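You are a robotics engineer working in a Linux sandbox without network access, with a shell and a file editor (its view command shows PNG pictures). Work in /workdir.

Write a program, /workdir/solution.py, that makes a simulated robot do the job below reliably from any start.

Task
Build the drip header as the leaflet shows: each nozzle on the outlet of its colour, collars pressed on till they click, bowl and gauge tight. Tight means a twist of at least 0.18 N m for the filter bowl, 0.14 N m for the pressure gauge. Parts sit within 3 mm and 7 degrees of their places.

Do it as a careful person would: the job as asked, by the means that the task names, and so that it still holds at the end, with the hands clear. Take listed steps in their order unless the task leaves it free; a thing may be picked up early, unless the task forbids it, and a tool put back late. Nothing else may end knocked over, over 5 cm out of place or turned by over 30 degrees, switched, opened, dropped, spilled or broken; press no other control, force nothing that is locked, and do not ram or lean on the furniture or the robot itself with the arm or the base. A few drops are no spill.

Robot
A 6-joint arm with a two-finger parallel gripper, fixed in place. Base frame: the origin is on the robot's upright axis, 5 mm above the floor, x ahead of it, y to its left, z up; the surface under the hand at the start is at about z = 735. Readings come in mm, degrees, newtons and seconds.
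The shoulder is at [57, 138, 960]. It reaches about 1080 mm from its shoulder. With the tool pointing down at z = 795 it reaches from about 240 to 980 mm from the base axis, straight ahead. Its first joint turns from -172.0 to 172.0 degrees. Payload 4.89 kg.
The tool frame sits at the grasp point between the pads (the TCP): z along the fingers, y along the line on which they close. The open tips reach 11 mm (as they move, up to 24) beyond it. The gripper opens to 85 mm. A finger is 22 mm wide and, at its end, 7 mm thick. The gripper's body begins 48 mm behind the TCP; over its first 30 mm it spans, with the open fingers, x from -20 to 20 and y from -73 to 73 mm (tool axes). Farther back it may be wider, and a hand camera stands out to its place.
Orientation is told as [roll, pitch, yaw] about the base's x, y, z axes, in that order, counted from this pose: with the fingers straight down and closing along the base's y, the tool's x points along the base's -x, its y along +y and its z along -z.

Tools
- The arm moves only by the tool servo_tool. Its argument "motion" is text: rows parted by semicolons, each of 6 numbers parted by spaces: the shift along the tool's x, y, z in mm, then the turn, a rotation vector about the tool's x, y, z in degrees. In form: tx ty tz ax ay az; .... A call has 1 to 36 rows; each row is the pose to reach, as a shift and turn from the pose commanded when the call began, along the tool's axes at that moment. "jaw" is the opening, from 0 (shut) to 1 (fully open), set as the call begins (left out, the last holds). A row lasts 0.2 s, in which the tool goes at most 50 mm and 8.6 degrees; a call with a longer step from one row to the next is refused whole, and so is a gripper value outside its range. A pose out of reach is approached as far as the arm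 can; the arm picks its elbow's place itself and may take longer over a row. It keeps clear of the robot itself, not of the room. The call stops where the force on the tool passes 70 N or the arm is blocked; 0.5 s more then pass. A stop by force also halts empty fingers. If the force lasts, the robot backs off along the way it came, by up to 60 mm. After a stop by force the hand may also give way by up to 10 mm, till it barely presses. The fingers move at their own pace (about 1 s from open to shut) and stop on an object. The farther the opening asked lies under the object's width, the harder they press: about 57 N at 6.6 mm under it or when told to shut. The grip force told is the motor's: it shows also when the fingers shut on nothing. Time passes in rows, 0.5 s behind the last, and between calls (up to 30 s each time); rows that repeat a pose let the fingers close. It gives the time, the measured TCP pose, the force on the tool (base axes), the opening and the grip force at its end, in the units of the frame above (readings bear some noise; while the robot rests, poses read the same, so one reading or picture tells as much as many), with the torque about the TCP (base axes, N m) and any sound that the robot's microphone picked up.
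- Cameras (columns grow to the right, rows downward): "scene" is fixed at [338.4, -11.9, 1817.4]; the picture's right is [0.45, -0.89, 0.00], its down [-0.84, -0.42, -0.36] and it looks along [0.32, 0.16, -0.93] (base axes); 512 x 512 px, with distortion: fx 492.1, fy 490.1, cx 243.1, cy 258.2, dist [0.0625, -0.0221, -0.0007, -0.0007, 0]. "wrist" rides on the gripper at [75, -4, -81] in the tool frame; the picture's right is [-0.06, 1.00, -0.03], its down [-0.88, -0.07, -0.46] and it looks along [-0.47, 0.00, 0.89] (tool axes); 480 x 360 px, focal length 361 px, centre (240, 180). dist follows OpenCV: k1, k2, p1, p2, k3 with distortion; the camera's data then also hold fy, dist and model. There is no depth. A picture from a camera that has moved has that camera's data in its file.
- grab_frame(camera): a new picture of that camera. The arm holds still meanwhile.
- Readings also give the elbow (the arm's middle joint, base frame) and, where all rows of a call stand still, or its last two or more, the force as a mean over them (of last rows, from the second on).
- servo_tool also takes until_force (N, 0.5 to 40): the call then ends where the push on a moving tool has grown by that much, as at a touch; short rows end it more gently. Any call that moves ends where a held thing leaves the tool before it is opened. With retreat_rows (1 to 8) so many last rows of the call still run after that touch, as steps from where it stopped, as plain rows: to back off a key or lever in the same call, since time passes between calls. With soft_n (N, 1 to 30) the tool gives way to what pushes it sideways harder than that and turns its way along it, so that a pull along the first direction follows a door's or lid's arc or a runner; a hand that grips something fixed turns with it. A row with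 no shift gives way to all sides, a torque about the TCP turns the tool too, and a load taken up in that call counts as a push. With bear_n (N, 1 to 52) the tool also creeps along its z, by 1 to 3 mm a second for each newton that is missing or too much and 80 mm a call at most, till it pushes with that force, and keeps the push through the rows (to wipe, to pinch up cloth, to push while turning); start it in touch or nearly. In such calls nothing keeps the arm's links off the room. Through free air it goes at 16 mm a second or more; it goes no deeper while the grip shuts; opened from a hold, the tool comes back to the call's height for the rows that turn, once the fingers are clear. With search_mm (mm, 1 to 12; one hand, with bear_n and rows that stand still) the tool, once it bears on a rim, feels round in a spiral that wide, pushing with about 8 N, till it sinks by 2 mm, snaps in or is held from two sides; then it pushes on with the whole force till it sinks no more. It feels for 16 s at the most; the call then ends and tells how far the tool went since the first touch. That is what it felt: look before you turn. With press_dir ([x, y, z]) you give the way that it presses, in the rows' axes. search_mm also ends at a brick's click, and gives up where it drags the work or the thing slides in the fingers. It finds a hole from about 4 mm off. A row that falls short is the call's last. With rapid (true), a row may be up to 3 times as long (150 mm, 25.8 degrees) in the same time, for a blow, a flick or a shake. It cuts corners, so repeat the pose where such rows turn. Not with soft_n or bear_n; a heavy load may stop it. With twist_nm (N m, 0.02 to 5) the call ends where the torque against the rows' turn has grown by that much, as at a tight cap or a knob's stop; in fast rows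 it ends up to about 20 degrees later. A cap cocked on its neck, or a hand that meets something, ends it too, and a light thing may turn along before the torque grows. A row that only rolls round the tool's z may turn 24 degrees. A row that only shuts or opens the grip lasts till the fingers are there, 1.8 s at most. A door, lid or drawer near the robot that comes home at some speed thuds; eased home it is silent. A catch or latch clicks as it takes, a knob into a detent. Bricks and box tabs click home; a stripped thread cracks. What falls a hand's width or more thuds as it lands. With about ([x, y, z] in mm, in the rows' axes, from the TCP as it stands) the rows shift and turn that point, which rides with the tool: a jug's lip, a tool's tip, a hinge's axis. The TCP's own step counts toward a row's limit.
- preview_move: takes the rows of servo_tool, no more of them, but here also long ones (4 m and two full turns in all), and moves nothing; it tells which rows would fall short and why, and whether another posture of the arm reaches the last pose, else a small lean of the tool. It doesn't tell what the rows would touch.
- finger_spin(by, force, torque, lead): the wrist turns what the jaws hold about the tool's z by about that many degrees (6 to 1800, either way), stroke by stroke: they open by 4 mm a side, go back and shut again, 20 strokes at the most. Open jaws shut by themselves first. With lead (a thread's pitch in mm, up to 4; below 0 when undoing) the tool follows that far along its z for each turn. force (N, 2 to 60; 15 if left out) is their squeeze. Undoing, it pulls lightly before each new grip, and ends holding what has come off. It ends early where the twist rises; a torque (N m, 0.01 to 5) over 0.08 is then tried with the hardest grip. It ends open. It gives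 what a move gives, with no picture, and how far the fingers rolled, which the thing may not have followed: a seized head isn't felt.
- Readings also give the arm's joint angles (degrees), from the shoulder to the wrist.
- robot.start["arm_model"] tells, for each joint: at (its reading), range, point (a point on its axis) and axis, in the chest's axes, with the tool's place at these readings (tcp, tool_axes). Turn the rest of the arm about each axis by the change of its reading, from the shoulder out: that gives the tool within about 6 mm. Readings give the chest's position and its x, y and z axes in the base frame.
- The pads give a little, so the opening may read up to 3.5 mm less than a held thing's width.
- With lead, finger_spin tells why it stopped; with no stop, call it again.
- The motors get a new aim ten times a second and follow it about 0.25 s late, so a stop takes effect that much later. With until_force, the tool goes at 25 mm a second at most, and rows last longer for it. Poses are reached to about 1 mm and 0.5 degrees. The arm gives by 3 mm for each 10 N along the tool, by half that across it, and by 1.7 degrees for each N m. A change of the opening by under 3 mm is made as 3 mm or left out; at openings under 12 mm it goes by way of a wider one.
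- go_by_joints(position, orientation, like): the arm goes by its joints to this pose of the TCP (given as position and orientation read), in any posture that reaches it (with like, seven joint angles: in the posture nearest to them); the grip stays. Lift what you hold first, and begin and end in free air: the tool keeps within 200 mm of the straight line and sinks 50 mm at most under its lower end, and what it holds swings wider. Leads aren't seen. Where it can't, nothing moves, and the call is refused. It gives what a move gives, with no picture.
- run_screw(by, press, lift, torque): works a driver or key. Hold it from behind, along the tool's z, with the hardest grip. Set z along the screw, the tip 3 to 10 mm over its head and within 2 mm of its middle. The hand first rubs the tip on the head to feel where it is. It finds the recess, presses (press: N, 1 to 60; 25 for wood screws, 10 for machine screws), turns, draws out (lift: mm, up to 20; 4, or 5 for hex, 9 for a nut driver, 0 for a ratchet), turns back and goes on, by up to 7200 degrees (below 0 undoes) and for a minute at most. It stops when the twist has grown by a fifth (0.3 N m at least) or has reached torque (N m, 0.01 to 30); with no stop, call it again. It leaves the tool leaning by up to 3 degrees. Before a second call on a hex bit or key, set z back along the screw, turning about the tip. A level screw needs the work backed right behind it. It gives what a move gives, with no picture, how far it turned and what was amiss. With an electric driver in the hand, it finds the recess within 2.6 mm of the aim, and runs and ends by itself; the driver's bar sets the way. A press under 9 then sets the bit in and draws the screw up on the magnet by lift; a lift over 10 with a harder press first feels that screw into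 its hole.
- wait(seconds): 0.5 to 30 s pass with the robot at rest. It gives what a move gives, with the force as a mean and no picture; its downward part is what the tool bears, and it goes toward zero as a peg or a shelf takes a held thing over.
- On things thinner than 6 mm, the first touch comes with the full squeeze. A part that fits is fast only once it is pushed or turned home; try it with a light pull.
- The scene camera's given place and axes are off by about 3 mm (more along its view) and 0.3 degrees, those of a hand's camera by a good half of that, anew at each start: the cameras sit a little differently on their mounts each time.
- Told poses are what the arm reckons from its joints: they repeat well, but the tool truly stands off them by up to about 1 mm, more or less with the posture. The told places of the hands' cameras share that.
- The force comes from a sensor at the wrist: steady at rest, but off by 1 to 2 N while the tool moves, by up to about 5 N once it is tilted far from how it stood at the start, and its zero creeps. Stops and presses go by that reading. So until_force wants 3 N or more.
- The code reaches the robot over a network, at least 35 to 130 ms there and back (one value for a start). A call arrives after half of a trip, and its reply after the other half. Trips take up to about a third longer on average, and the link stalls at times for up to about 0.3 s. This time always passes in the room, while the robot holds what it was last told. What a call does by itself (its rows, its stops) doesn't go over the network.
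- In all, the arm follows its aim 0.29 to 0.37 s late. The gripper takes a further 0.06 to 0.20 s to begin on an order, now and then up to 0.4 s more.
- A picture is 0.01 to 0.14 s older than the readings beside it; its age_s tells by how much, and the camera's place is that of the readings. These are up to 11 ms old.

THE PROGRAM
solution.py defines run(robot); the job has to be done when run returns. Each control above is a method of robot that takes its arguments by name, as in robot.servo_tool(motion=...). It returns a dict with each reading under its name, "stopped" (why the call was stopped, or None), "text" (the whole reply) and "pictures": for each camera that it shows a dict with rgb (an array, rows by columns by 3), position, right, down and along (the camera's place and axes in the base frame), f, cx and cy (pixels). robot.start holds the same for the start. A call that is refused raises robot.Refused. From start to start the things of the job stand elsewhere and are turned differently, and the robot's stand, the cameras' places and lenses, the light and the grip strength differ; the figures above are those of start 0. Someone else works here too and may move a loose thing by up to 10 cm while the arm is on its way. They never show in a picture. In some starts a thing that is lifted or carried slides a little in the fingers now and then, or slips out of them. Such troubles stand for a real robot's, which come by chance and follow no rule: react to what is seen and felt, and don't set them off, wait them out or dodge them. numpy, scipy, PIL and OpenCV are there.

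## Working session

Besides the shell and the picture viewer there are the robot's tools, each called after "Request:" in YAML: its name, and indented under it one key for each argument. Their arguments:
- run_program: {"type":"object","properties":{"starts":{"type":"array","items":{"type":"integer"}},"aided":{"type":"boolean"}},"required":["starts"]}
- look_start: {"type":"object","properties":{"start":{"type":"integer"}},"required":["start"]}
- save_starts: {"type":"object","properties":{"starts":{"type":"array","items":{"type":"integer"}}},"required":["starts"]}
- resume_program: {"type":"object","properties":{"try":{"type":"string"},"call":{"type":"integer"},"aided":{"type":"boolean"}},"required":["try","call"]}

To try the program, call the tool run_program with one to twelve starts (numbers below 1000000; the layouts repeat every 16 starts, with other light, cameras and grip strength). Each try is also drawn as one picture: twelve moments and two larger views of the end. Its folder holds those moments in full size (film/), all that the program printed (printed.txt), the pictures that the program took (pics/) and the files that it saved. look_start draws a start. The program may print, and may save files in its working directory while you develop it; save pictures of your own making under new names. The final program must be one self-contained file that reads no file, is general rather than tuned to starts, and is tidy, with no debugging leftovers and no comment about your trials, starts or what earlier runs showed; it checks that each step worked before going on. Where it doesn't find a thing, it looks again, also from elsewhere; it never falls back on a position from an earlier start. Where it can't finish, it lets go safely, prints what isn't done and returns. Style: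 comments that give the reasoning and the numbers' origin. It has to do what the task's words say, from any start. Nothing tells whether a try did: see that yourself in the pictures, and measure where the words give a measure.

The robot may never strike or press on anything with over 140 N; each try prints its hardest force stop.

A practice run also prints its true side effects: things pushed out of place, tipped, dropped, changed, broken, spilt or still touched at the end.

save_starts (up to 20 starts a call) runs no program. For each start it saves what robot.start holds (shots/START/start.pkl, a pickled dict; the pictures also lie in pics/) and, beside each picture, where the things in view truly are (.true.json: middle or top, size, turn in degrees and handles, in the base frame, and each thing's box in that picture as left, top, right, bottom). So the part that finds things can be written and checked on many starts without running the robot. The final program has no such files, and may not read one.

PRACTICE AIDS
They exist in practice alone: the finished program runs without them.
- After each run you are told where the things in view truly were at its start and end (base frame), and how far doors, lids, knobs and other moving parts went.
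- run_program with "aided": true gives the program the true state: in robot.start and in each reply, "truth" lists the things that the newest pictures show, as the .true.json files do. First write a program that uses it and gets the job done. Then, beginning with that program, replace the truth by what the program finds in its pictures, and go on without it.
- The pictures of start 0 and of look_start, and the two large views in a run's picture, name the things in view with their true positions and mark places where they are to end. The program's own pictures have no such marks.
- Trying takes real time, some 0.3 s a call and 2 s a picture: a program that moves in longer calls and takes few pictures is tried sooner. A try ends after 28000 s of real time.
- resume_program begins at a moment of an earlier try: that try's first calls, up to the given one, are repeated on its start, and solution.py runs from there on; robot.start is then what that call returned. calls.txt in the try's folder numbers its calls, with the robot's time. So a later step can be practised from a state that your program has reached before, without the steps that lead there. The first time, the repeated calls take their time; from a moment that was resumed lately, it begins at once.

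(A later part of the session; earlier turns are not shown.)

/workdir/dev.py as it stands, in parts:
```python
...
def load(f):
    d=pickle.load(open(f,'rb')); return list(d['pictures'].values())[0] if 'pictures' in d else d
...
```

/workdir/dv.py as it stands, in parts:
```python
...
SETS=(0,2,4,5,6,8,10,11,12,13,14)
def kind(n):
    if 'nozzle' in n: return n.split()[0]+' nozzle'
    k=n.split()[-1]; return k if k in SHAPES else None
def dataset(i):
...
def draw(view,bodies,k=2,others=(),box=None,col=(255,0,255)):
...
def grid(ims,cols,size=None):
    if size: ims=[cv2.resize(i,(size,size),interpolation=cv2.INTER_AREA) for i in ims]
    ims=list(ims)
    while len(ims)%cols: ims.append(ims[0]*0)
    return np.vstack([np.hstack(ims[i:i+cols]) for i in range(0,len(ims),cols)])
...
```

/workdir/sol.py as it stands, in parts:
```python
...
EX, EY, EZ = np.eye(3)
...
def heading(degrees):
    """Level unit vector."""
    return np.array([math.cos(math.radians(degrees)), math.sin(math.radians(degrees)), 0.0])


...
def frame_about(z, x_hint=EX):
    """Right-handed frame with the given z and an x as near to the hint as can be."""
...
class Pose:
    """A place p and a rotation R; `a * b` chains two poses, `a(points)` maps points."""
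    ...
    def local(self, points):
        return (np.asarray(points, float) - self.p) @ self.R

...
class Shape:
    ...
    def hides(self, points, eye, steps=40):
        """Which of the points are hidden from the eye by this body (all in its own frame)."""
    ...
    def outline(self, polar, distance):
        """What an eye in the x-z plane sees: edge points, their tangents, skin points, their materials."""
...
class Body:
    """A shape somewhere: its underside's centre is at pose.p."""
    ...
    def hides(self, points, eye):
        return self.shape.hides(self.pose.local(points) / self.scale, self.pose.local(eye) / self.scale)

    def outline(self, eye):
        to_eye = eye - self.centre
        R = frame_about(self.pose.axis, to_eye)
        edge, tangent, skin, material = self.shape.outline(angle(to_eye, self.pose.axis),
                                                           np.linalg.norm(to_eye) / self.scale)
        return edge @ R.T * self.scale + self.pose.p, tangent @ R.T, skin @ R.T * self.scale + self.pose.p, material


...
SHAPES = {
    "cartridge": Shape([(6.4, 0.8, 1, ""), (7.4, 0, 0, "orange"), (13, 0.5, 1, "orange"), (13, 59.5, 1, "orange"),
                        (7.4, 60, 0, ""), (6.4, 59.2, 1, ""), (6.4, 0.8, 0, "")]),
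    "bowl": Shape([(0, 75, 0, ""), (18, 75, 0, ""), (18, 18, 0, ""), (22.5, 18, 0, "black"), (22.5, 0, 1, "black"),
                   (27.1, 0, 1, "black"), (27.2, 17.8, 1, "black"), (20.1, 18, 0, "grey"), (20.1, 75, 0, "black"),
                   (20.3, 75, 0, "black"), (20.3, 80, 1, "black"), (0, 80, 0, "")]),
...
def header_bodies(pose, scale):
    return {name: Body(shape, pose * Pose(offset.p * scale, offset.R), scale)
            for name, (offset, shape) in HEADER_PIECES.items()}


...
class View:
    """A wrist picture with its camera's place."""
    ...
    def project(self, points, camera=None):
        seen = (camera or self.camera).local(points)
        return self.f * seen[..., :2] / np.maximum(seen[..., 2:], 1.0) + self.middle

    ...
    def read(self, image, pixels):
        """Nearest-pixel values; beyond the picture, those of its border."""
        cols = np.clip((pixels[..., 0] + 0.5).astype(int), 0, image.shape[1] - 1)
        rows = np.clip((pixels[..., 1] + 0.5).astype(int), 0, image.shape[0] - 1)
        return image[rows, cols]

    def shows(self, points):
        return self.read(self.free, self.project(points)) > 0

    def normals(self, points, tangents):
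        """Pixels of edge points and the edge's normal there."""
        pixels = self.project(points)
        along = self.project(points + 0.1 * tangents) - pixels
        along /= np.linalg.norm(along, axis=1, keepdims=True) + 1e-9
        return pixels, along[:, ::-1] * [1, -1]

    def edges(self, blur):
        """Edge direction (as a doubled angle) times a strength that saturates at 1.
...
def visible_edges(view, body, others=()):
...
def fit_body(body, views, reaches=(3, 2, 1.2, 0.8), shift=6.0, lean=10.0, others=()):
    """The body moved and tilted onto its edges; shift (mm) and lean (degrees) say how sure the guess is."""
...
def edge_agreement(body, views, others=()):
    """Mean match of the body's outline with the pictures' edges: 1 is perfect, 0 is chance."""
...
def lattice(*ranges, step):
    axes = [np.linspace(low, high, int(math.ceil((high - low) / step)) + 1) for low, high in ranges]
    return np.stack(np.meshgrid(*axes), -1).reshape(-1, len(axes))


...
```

View /workdir/v/a.png

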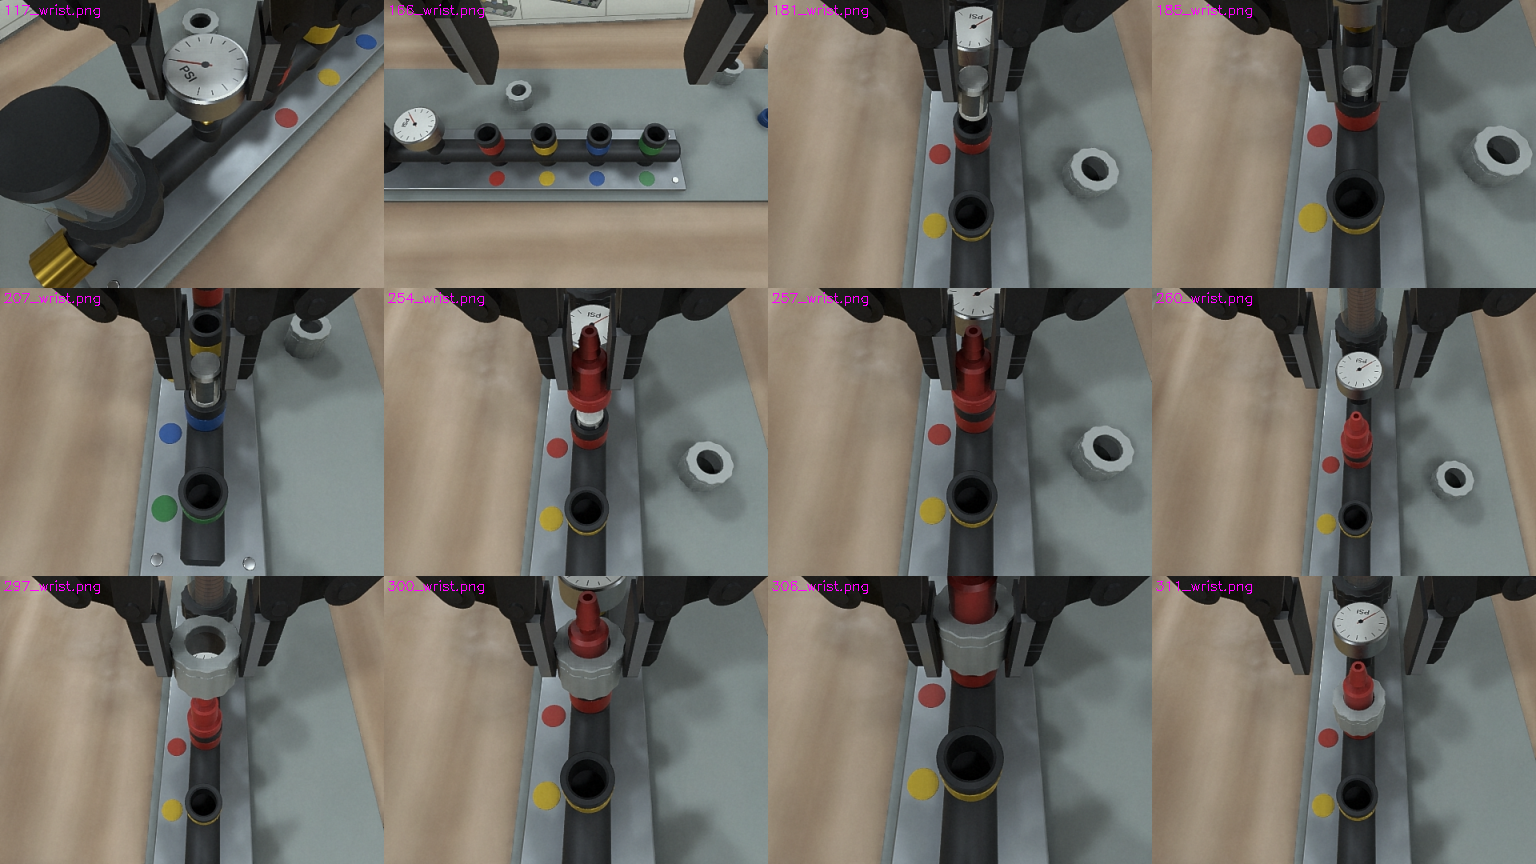

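```bash
cd /workdir
ls runs/013_start10/film; python3 -c "
import cv2; print(cv2.imread('/workdir/runs/013_start10/film.png').shape)"
```

```text
00_0s.png
01_24s.png
02_49s.png
03_74s.png
04_101s.png
05_128s.png
06_162s.png
07_204s.png
08_260s.png
09_331s.png
10_417s.png
11_503s.png
(1000, 1280, 3)
```

View /workdir/runs/013_start10/film.png

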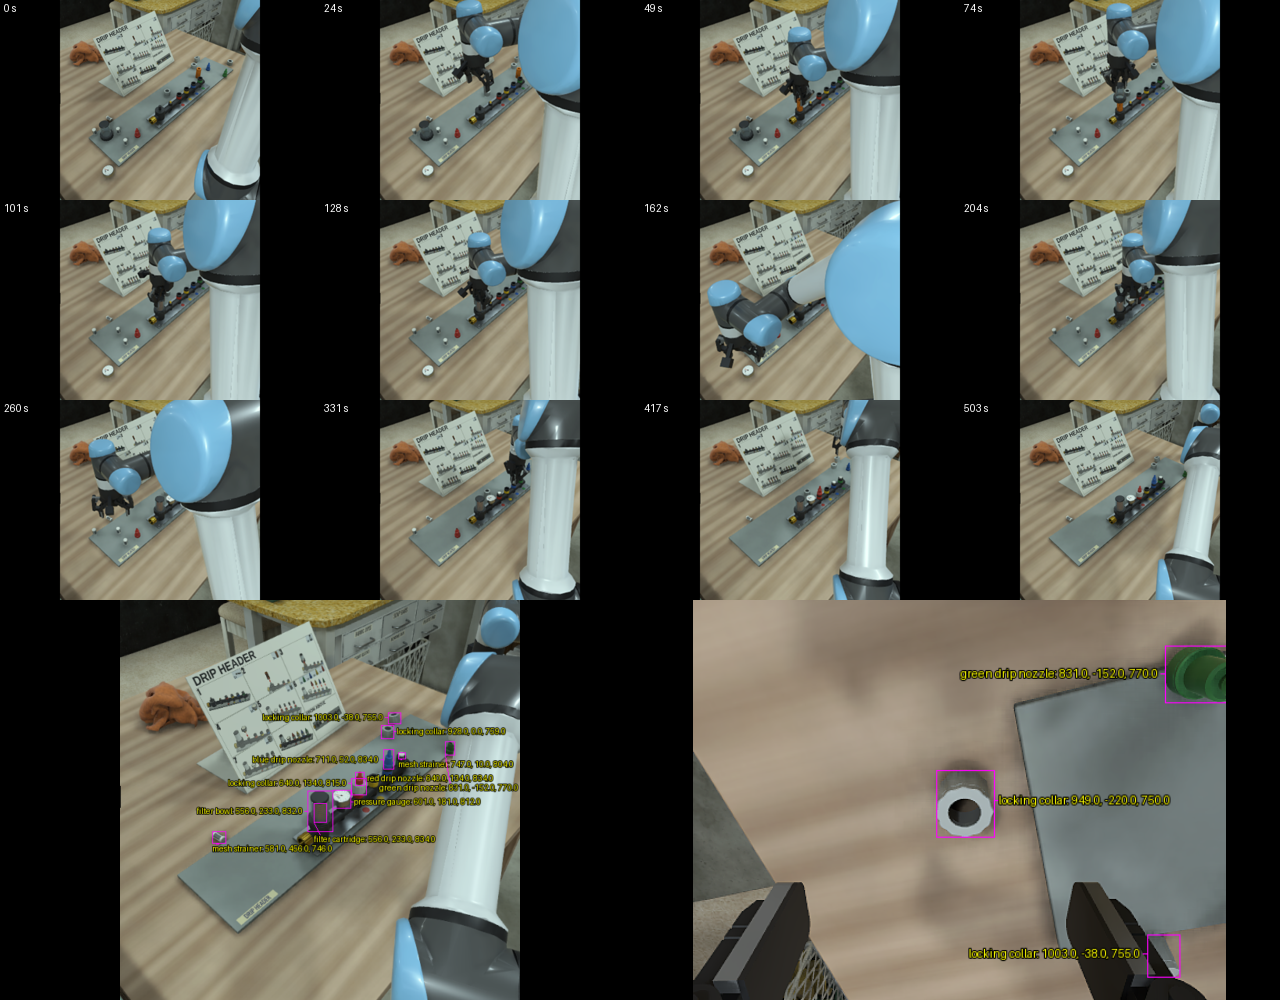

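```bash
cd /workdir && cat > e3.py <<'E'
from dv import *
import sys
ims=[]
for i,names in ((4,['over','sur1','sur8','sur11']),(12,['over','sur5','sur9','sur13']),(6,['over','sur2','sur10','sur12'])):
    rec,mount,H,s,parts=dataset(i)
    if i==4: print([r['name'] for r in rec[1:]])
    for n in names:
        r=[r for r in rec if r.get('name')==n][0]
        ims.append(r['pictures']['wrist']['rgb'][::-1,::-1,::-1])
cv2.imwrite('v/a.png',cv2.resize(grid(ims,4),None,fx=.85,fy=.85,interpolation=cv2.INTER_AREA))
E
python3 e3.py; python3 -c "
import pickle;c=pickle.load(open('/workdir/data/cal.pkl','rb'));print(type(c),list(c)[:3], c[list(c)[0]])"
```

```text
['over', 'scene', 'cal0', 'cal1', 'cal2', 'cal3', 'cal4', 'cal5', 'cal6', 'sur0', 'sur1', 'sur2', 'sur3', 'sur4', 'sur5', 'sur6', 'sur7', 'sur8', 'sur9', 'sur10', 'sur11', 'sur12', 'sur13', 'close mesh strainer', 'close mesh strainer', 'close mesh strainer', 'close mesh strainer', 'close filter bowl', 'close filter bowl', 'close filter cartridge', 'close filter cartridge', 'close pressure gauge', 'close pressure gauge', 'close mesh strainer', 'close mesh strainer', 'close mesh strainer', 'close mesh strainer', 'close locking collar', 'close locking collar', 'close yellow drip nozzle', 'close yellow drip nozzle', 'close red drip nozzle', 'close red drip nozzle', 'close locking collar', 'close locking collar', 'close blue drip nozzle', 'close blue drip nozzle', 'close locking collar', 'close locking collar', 'close green drip nozzle', 'close green drip nozzle', 'close locking collar', 'close locking collar']
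<class 'dict'> [0, 2, 4] (array([674.69583421, 134.90541156, 743.2485803 ]), array([[ 0.56647338,  0.82408004,  0.        ],
       [-0.82408004,  0.56647338,  0.        ],
       [ 0.        ,  0.        ,  1.        ]]), np.float64(1.0611042813986975), array([-0.29464468,  0.01465016,  0.0498905 ]), array([[ 9.99994084e-01, -3.15795318e-03, -1.36334348e-03],
       [ 3.15824834e-03,  9.99994990e-01,  2.14401847e-04],
       [ 1.36265958e-03, -2.18706356e-04,  9.99999048e-01]]))
```

View /workdir/v/a.png

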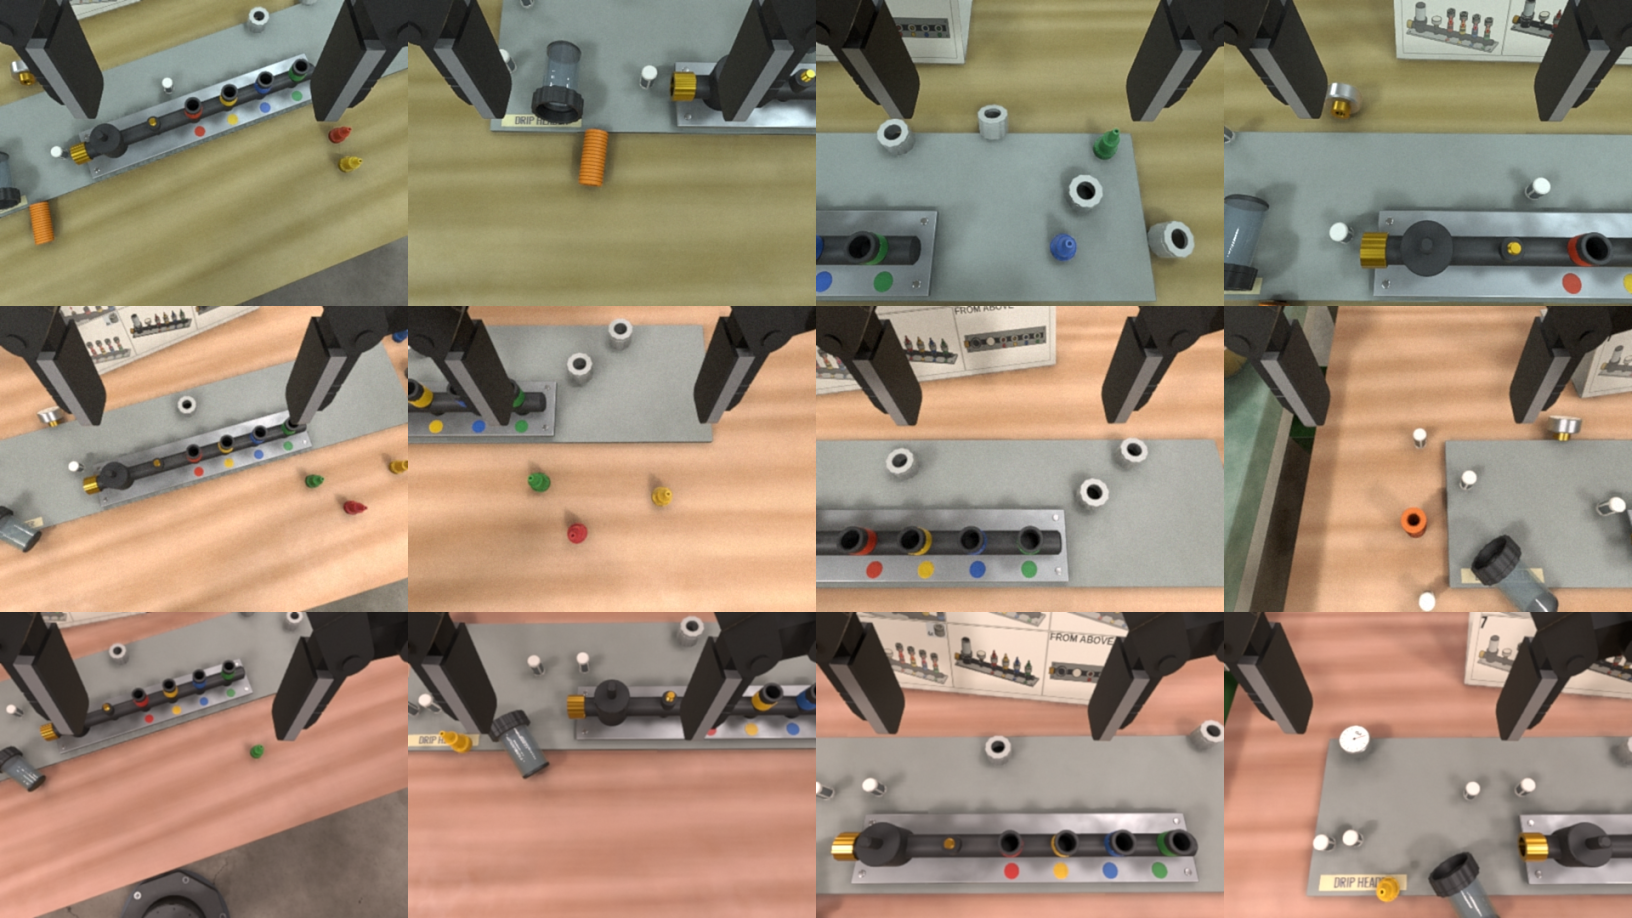

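```bash
cd /workdir && cat >> dv.py <<'E'
CAL=pickle.load(open('/workdir/data/cal.pkl','rb'))
def load(i):
    rec,mount,H,s,parts=dataset(i); c=CAL[i]; H=Pose(c[0],c[1]); s=float(c[2]); corr=Pose(c[3],c[4])
    V={}
    for r in rec[1:]:
        if 'wrist' in r['pictures']: V.setdefault(r['name'].rstrip('0123456789').split()[0],[]).append(View(r['pictures']['wrist'],mount,85,corr))
    return V,H,s,parts,rec
def near_views(V,c,n=4,maxd=1e9):
    vs=[v for v in V if v.shows(np.array([c+d for d in ([20,0,0],[-20,0,0],[0,20,0],[0,-20,0])])).all() and v.camera.local(c)[2]>50]
    vs.sort(key=lambda v:np.linalg.norm(v.eye-c)); return vs[:n]
E
cat > e4.py <<'E'
from dv import *
GT={}
for i in SETS:
    V,H,s,parts,rec=load(i); out=[];ims=[]
    for t in parts:
        k=kind(t['name']); sh=SHAPES[k]; c=np.array(t['centre']); vs=near_views(V['close']+V['sur'],c)
        tilt=t['tilt']; c2=[]
        for az in (range(0,360,10) if tilt>3 else [0]):
            ax=heading(az)*math.sin(math.radians(tilt))+EZ*math.cos(math.radians(tilt))
            b=Body(sh,Pose(c-ax*sh.middle*s,frame_about(ax)),s)
            sc=0
            for v in vs:
                P,T=visible_edges(v,b); px,n=v.normals(P,T); d=np.column_stack([n[:,0]**2-n[:,1]**2,2*n[:,0]*n[:,1]]); sc+=(v.read(v.edges(1.5),px)*d).mean()
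            c2.append((sc,b))
        c2.sort(key=lambda x:-x[0])
        fits=[fit_body(b,vs,shift=3,lean=5) for _,b in c2[:6]]
        b=max(fits,key=lambda b:edge_agreement(b,vs)); out.append((k,b.pose.p,b.pose.R))
        d=b.centre-c
        if tilt>3 or np.abs(d).max()>2: print(i,k,tilt,round(b.tilt),d.round(1),round(edge_agreement(b,vs),2))
    GT[i]=out
pickle.dump(GT,open('data/gt.pkl','wb'))
E
time python3 e4.py
```

```text
0 red nozzle 100 100 [ 0.1  0.2 -0.2] 0.53
0 strainer 90 89 [ 0.1 -0.4 -0.2] 0.54
0 bowl 97 98 [ 0.7  0.6 -0.7] 0.53
2 blue nozzle 100 100 [-0.5 -0.6  0.5] 0.73
2 bowl 97 98 [-0.2 -0.4 -1.6] 0.58
2 gauge 53 53 [-0.6  0.1  0.1] 0.7
2 collar 23 22 [-0.2  0.1  0.8] 0.73
4 cartridge 90 89 [-0.3 -0.7 -0.7] 0.67
4 bowl 97 98 [-1.  -1.  -2.5] 0.59
4 gauge 90 90 [-0.4  0.4 -0.7] 0.47
4 collar 24 23 [-0.2 -0.3 -0.3] 0.76
4 collar 15 15 [-0.7  0.1  0.3] 0.82
5 bowl 105 106 [ 0.4 -0.4 -1.2] 0.59
6 bowl 106 106 [-0.5  0.5 -0.5] 0.64
8 strainer 90 91 [-1.   0.7 -0. ] 0.5
8 strainer 90 89 [-0.9  0.9  0.1] 0.45
8 blue nozzle 100 101 [ 0.2  0.6 -0.3] 0.64
8 bowl 97 98 [-0.2  0.6 -0.9] 0.54
8 collar 20 20 [-0.  -0.1  0.3] 0.74
8 collar 25 24 [-0.9  0.5  0.1] 0.77
10 strainer 90 90 [-1.2  0.5  1.5] 0.53
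10 collar 18 18 [0.2 1.3 0.7] 0.71
11 strainer 90 90 [ 0.3 -0.1  0.1] 0.52
11 bowl 89 90 [ 0.1  0.9 -1. ] 0.59
11 collar 18 18 [-0.   0.5 -0.6] 0.73
12 bowl 102 103 [ 0.9  1.2 -1.6] 0.6
12 gauge 52 52 [ 0.6  0.7 -0.6] 0.53
13 blue nozzle 100 100 [0.8 0.3 0.4] 0.74
13 bowl 97 98 [ 0.2  0.1 -0.9] 0.57
13 collar 19 19 [0.4 0.8 0.7] 0.76
14 bowl 100 101 [-1.2 -0.6 -0.3] 0.55
14 collar 17 16 [-0.8  0.8  0.4] 0.78
real	0m10.311s
user	0m9.877s
sys	0m0.542s
```

```bash
cd /workdir && cat >> dv.py <<'E'
def gt(i,s): return [(k,Body(SHAPES[k],Pose(p,R),s)) for k,p,R in pickle.load(open('/workdir/data/gt.pkl','rb'))[i]]
E
cat > e5.py <<'E'
from dv import *
ims=[];stats={}
for i in SETS:
    V,H,s,parts,rec=load(i); G=gt(i,s); B=[b for _,b in G]
    pts=H(lattice((-380,380),(60,130),(0,0),step=10))
    board=np.median(np.vstack([v.read(v.rgb,v.project(pts[v.shows(pts)])) for v in V['sur']]),0)
    pts=H(lattice((-380,380),(-160,-70),(-8,-8),step=10))
    tab=np.vstack([v.read(v.rgb,v.project(pts[v.shows(pts)])) for v in V['sur']])
    def hsv(c):
        c=(c/board).astype(np.float32); return cv2.cvtColor(c[None],cv2.COLOR_RGB2HSV)[0]
    print(i,board.round(),'table',np.percentile(hsv(tab),[10,50,90],axis=0).T.round(2).tolist())
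    for k,b in G:
        for v in near_views(V['close']+V['sur'],b.centre,6):
            _,_,skin,mat=b.outline(v.eye); c=hsv(v.read(v.rgb,v.project(skin)))
            for m in set(mat): stats.setdefault((k,str(m)),{}).setdefault(i,[]).append(c[mat==m])
        if k=='bowl' and i in (0,4,5,12) or k=='gauge' and i in (2,4,12,10):
            v=near_views(V['close'],b.centre,1)[0]; ims.append(draw(v,[b],4,box=(b.centre,75 if k=='bowl' else 50)))
    hb=header_bodies(H,s)
    for n,b in hb.items():
        if 'dot' in n or 'outlet' in n:
            for v in V['cal']+V['over']:
                _,_,skin,mat=b.outline(v.eye); ok=v.shows(skin)&(mat==n.split()[0])
                for o in hb.values():
                    if o is not b and ok.any(): ok[ok]=~o.hides(skin[ok],v.eye)
                if ok.any(): stats.setdefault((n,''),{}).setdefault(i,[]).append(hsv(v.read(v.rgb,v.project(skin[ok]))))
for key in sorted(stats):
    a=np.vstack([np.vstack(x) for x in stats[key].values()]); med=np.array([np.median((np.vstack(x)+[60,0,0])%[360,99,99]-[60,0,0],0) for x in stats[key].values()]); a[:,0]=(a[:,0]+60)%360-60
    print(key,np.percentile(a,[10,50,90],axis=0).T.round(2).tolist(),'hue med',med[:,0].min().round(),med[:,0].max().round())
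cv2.imwrite('v/a.png',grid(ims,4,400))
E
python3 e5.py | sed 's/\([0-9]\.[0-9][0-9]\)[0-9]*/\1/g'
```

```text
0 [159. 157. 138.] table [[26.22, 27.37, 28.58], [0.32, 0.35, 0.39], [1.0, 1.11, 1.23]]
2 [119. 129. 126.] table [[28.58, 30.14, 31.75], [0.28, 0.3, 0.33], [1.26, 1.42, 1.56]]
4 [144. 160. 156.] table [[37.16, 38.53, 39.72], [0.37, 0.4, 0.44], [0.94, 1.05, 1.14]]
5 [155. 159. 152.] table [[18.9, 20.09, 21.21], [0.32, 0.35, 0.39], [1.14, 1.25, 1.35]]
6 [157. 149. 142.] table [[12.97, 14.36, 15.79], [0.3, 0.32, 0.36], [1.15, 1.29, 1.42]]
8 [134. 142. 141.] table [[25.84, 26.97, 27.91], [0.34, 0.36, 0.4], [1.13, 1.24, 1.35]]
10 [119. 130. 129.] table [[21.76, 22.95, 24.1], [0.26, 0.28, 0.31], [1.18, 1.29, 1.42]]
11 [138. 150. 147.] table [[33.92, 35.36, 36.92], [0.3, 0.32, 0.36], [1.29, 1.43, 1.56]]
12 [161. 161. 153.] table [[21.69, 23.12, 24.61], [0.33, 0.35, 0.4], [1.21, 1.36, 1.49]]
13 [119. 123. 113.] table [[29.47, 30.74, 32.07], [0.3, 0.32, 0.36], [1.23, 1.35, 1.46]]
14 [159. 151. 139.] table [[41.12, 41.87, 42.63], [0.37, 0.4, 0.44], [1.19, 1.35, 1.5]]
('blue dot', '') [[219.87, 222.32, 224.43], [0.45, 0.55, 0.63], [0.92, 1.07, 1.18]] hue med 220.0 224.0
('blue nozzle', 'blue') [[217.05, 219.81, 225.31], [0.43, 0.61, 0.68], [0.53, 0.82, 1.1]] hue med 217.0 224.0
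('blue outlet', '') [[218.13, 220.52, 222.98], [0.52, 0.61, 0.68], [0.54, 0.68, 0.81]] hue med 218.0 222.0
('bowl', 'black') [[-27.81, 219.34, 278.75], [0.02, 0.05, 0.14], [0.22, 0.37, 0.54]] hue med 25.0 250.0
('bowl', 'grey') [[32.5, 213.7, 229.3], [0.03, 0.09, 0.15], [0.52, 0.72, 0.87]] hue med 206.0 220.0
('cartridge', 'orange') [[19.2, 22.58, 27.08], [0.66, 0.77, 0.84], [0.74, 1.04, 1.54]] hue med 19.0 27.0
('collar', 'black') [[-32.96, 15.36, 231.94], [0.01, 0.03, 0.05], [0.39, 0.53, 0.69]] hue med -25.0 197.0
('collar', 'grey') [[-44.4, 13.25, 277.55], [0.01, 0.02, 0.06], [0.64, 1.03, 1.41]] hue med -20.0 271.0
('gauge', 'brass') [[30.03, 37.18, 40.87], [0.38, 0.73, 0.85], [0.55, 0.78, 1.23]] hue med 26.0 38.0
('gauge', 'white') [[-31.61, -6.16, 284.34], [0.03, 0.04, 0.07], [1.41, 1.61, 1.77]] hue med -26.0 286.0
('green dot', '') [[126.44, 131.12, 135.43], [0.26, 0.34, 0.46], [0.75, 0.9, 1.0]] hue med 127.0 135.0
('green nozzle', 'green') [[103.0, 121.03, 130.25], [0.36, 0.46, 0.52], [0.46, 0.66, 0.85]] hue med 108.0 131.0
('green outlet', '') [[115.7, 122.56, 128.3], [0.37, 0.46, 0.53], [0.44, 0.55, 0.66]] hue med 117.0 126.0
('red dot', '') [[-0.95, 2.99, 6.03], [0.5, 0.62, 0.71], [0.98, 1.13, 1.24]] hue med -1.0 7.0
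('red nozzle', 'red') [[-2.49, 2.85, 8.61], [0.56, 0.68, 0.75], [0.71, 0.96, 1.21]] hue med -3.0 11.0
('red outlet', '') [[2.17, 5.95, 8.64], [0.66, 0.75, 0.82], [0.63, 0.81, 0.97]] hue med 2.0 9.0
('strainer', 'grey') [[-10.98, 26.03, 249.25], [0.02, 0.05, 0.19], [0.47, 0.63, 1.02]] hue med 19.0 205.0
('strainer', 'white') [[-27.49, 2.09, 241.69], [0.03, 0.04, 0.08], [0.92, 1.52, 1.68]] hue med -36.0 252.0
('yellow dot', '') [[41.09, 43.24, 45.56], [0.52, 0.64, 0.75], [1.18, 1.34, 1.46]] hue med 41.0 45.0
('yellow nozzle', 'yellow') [[38.51, 41.38, 44.0], [0.62, 0.75, 0.84], [0.84, 1.14, 1.38]] hue med 39.0 44.0
('yellow outlet', '') [[40.24, 42.29, 44.35], [0.68, 0.79, 0.89], [0.82, 0.98, 1.16]] hue med 41.0 44.0
```

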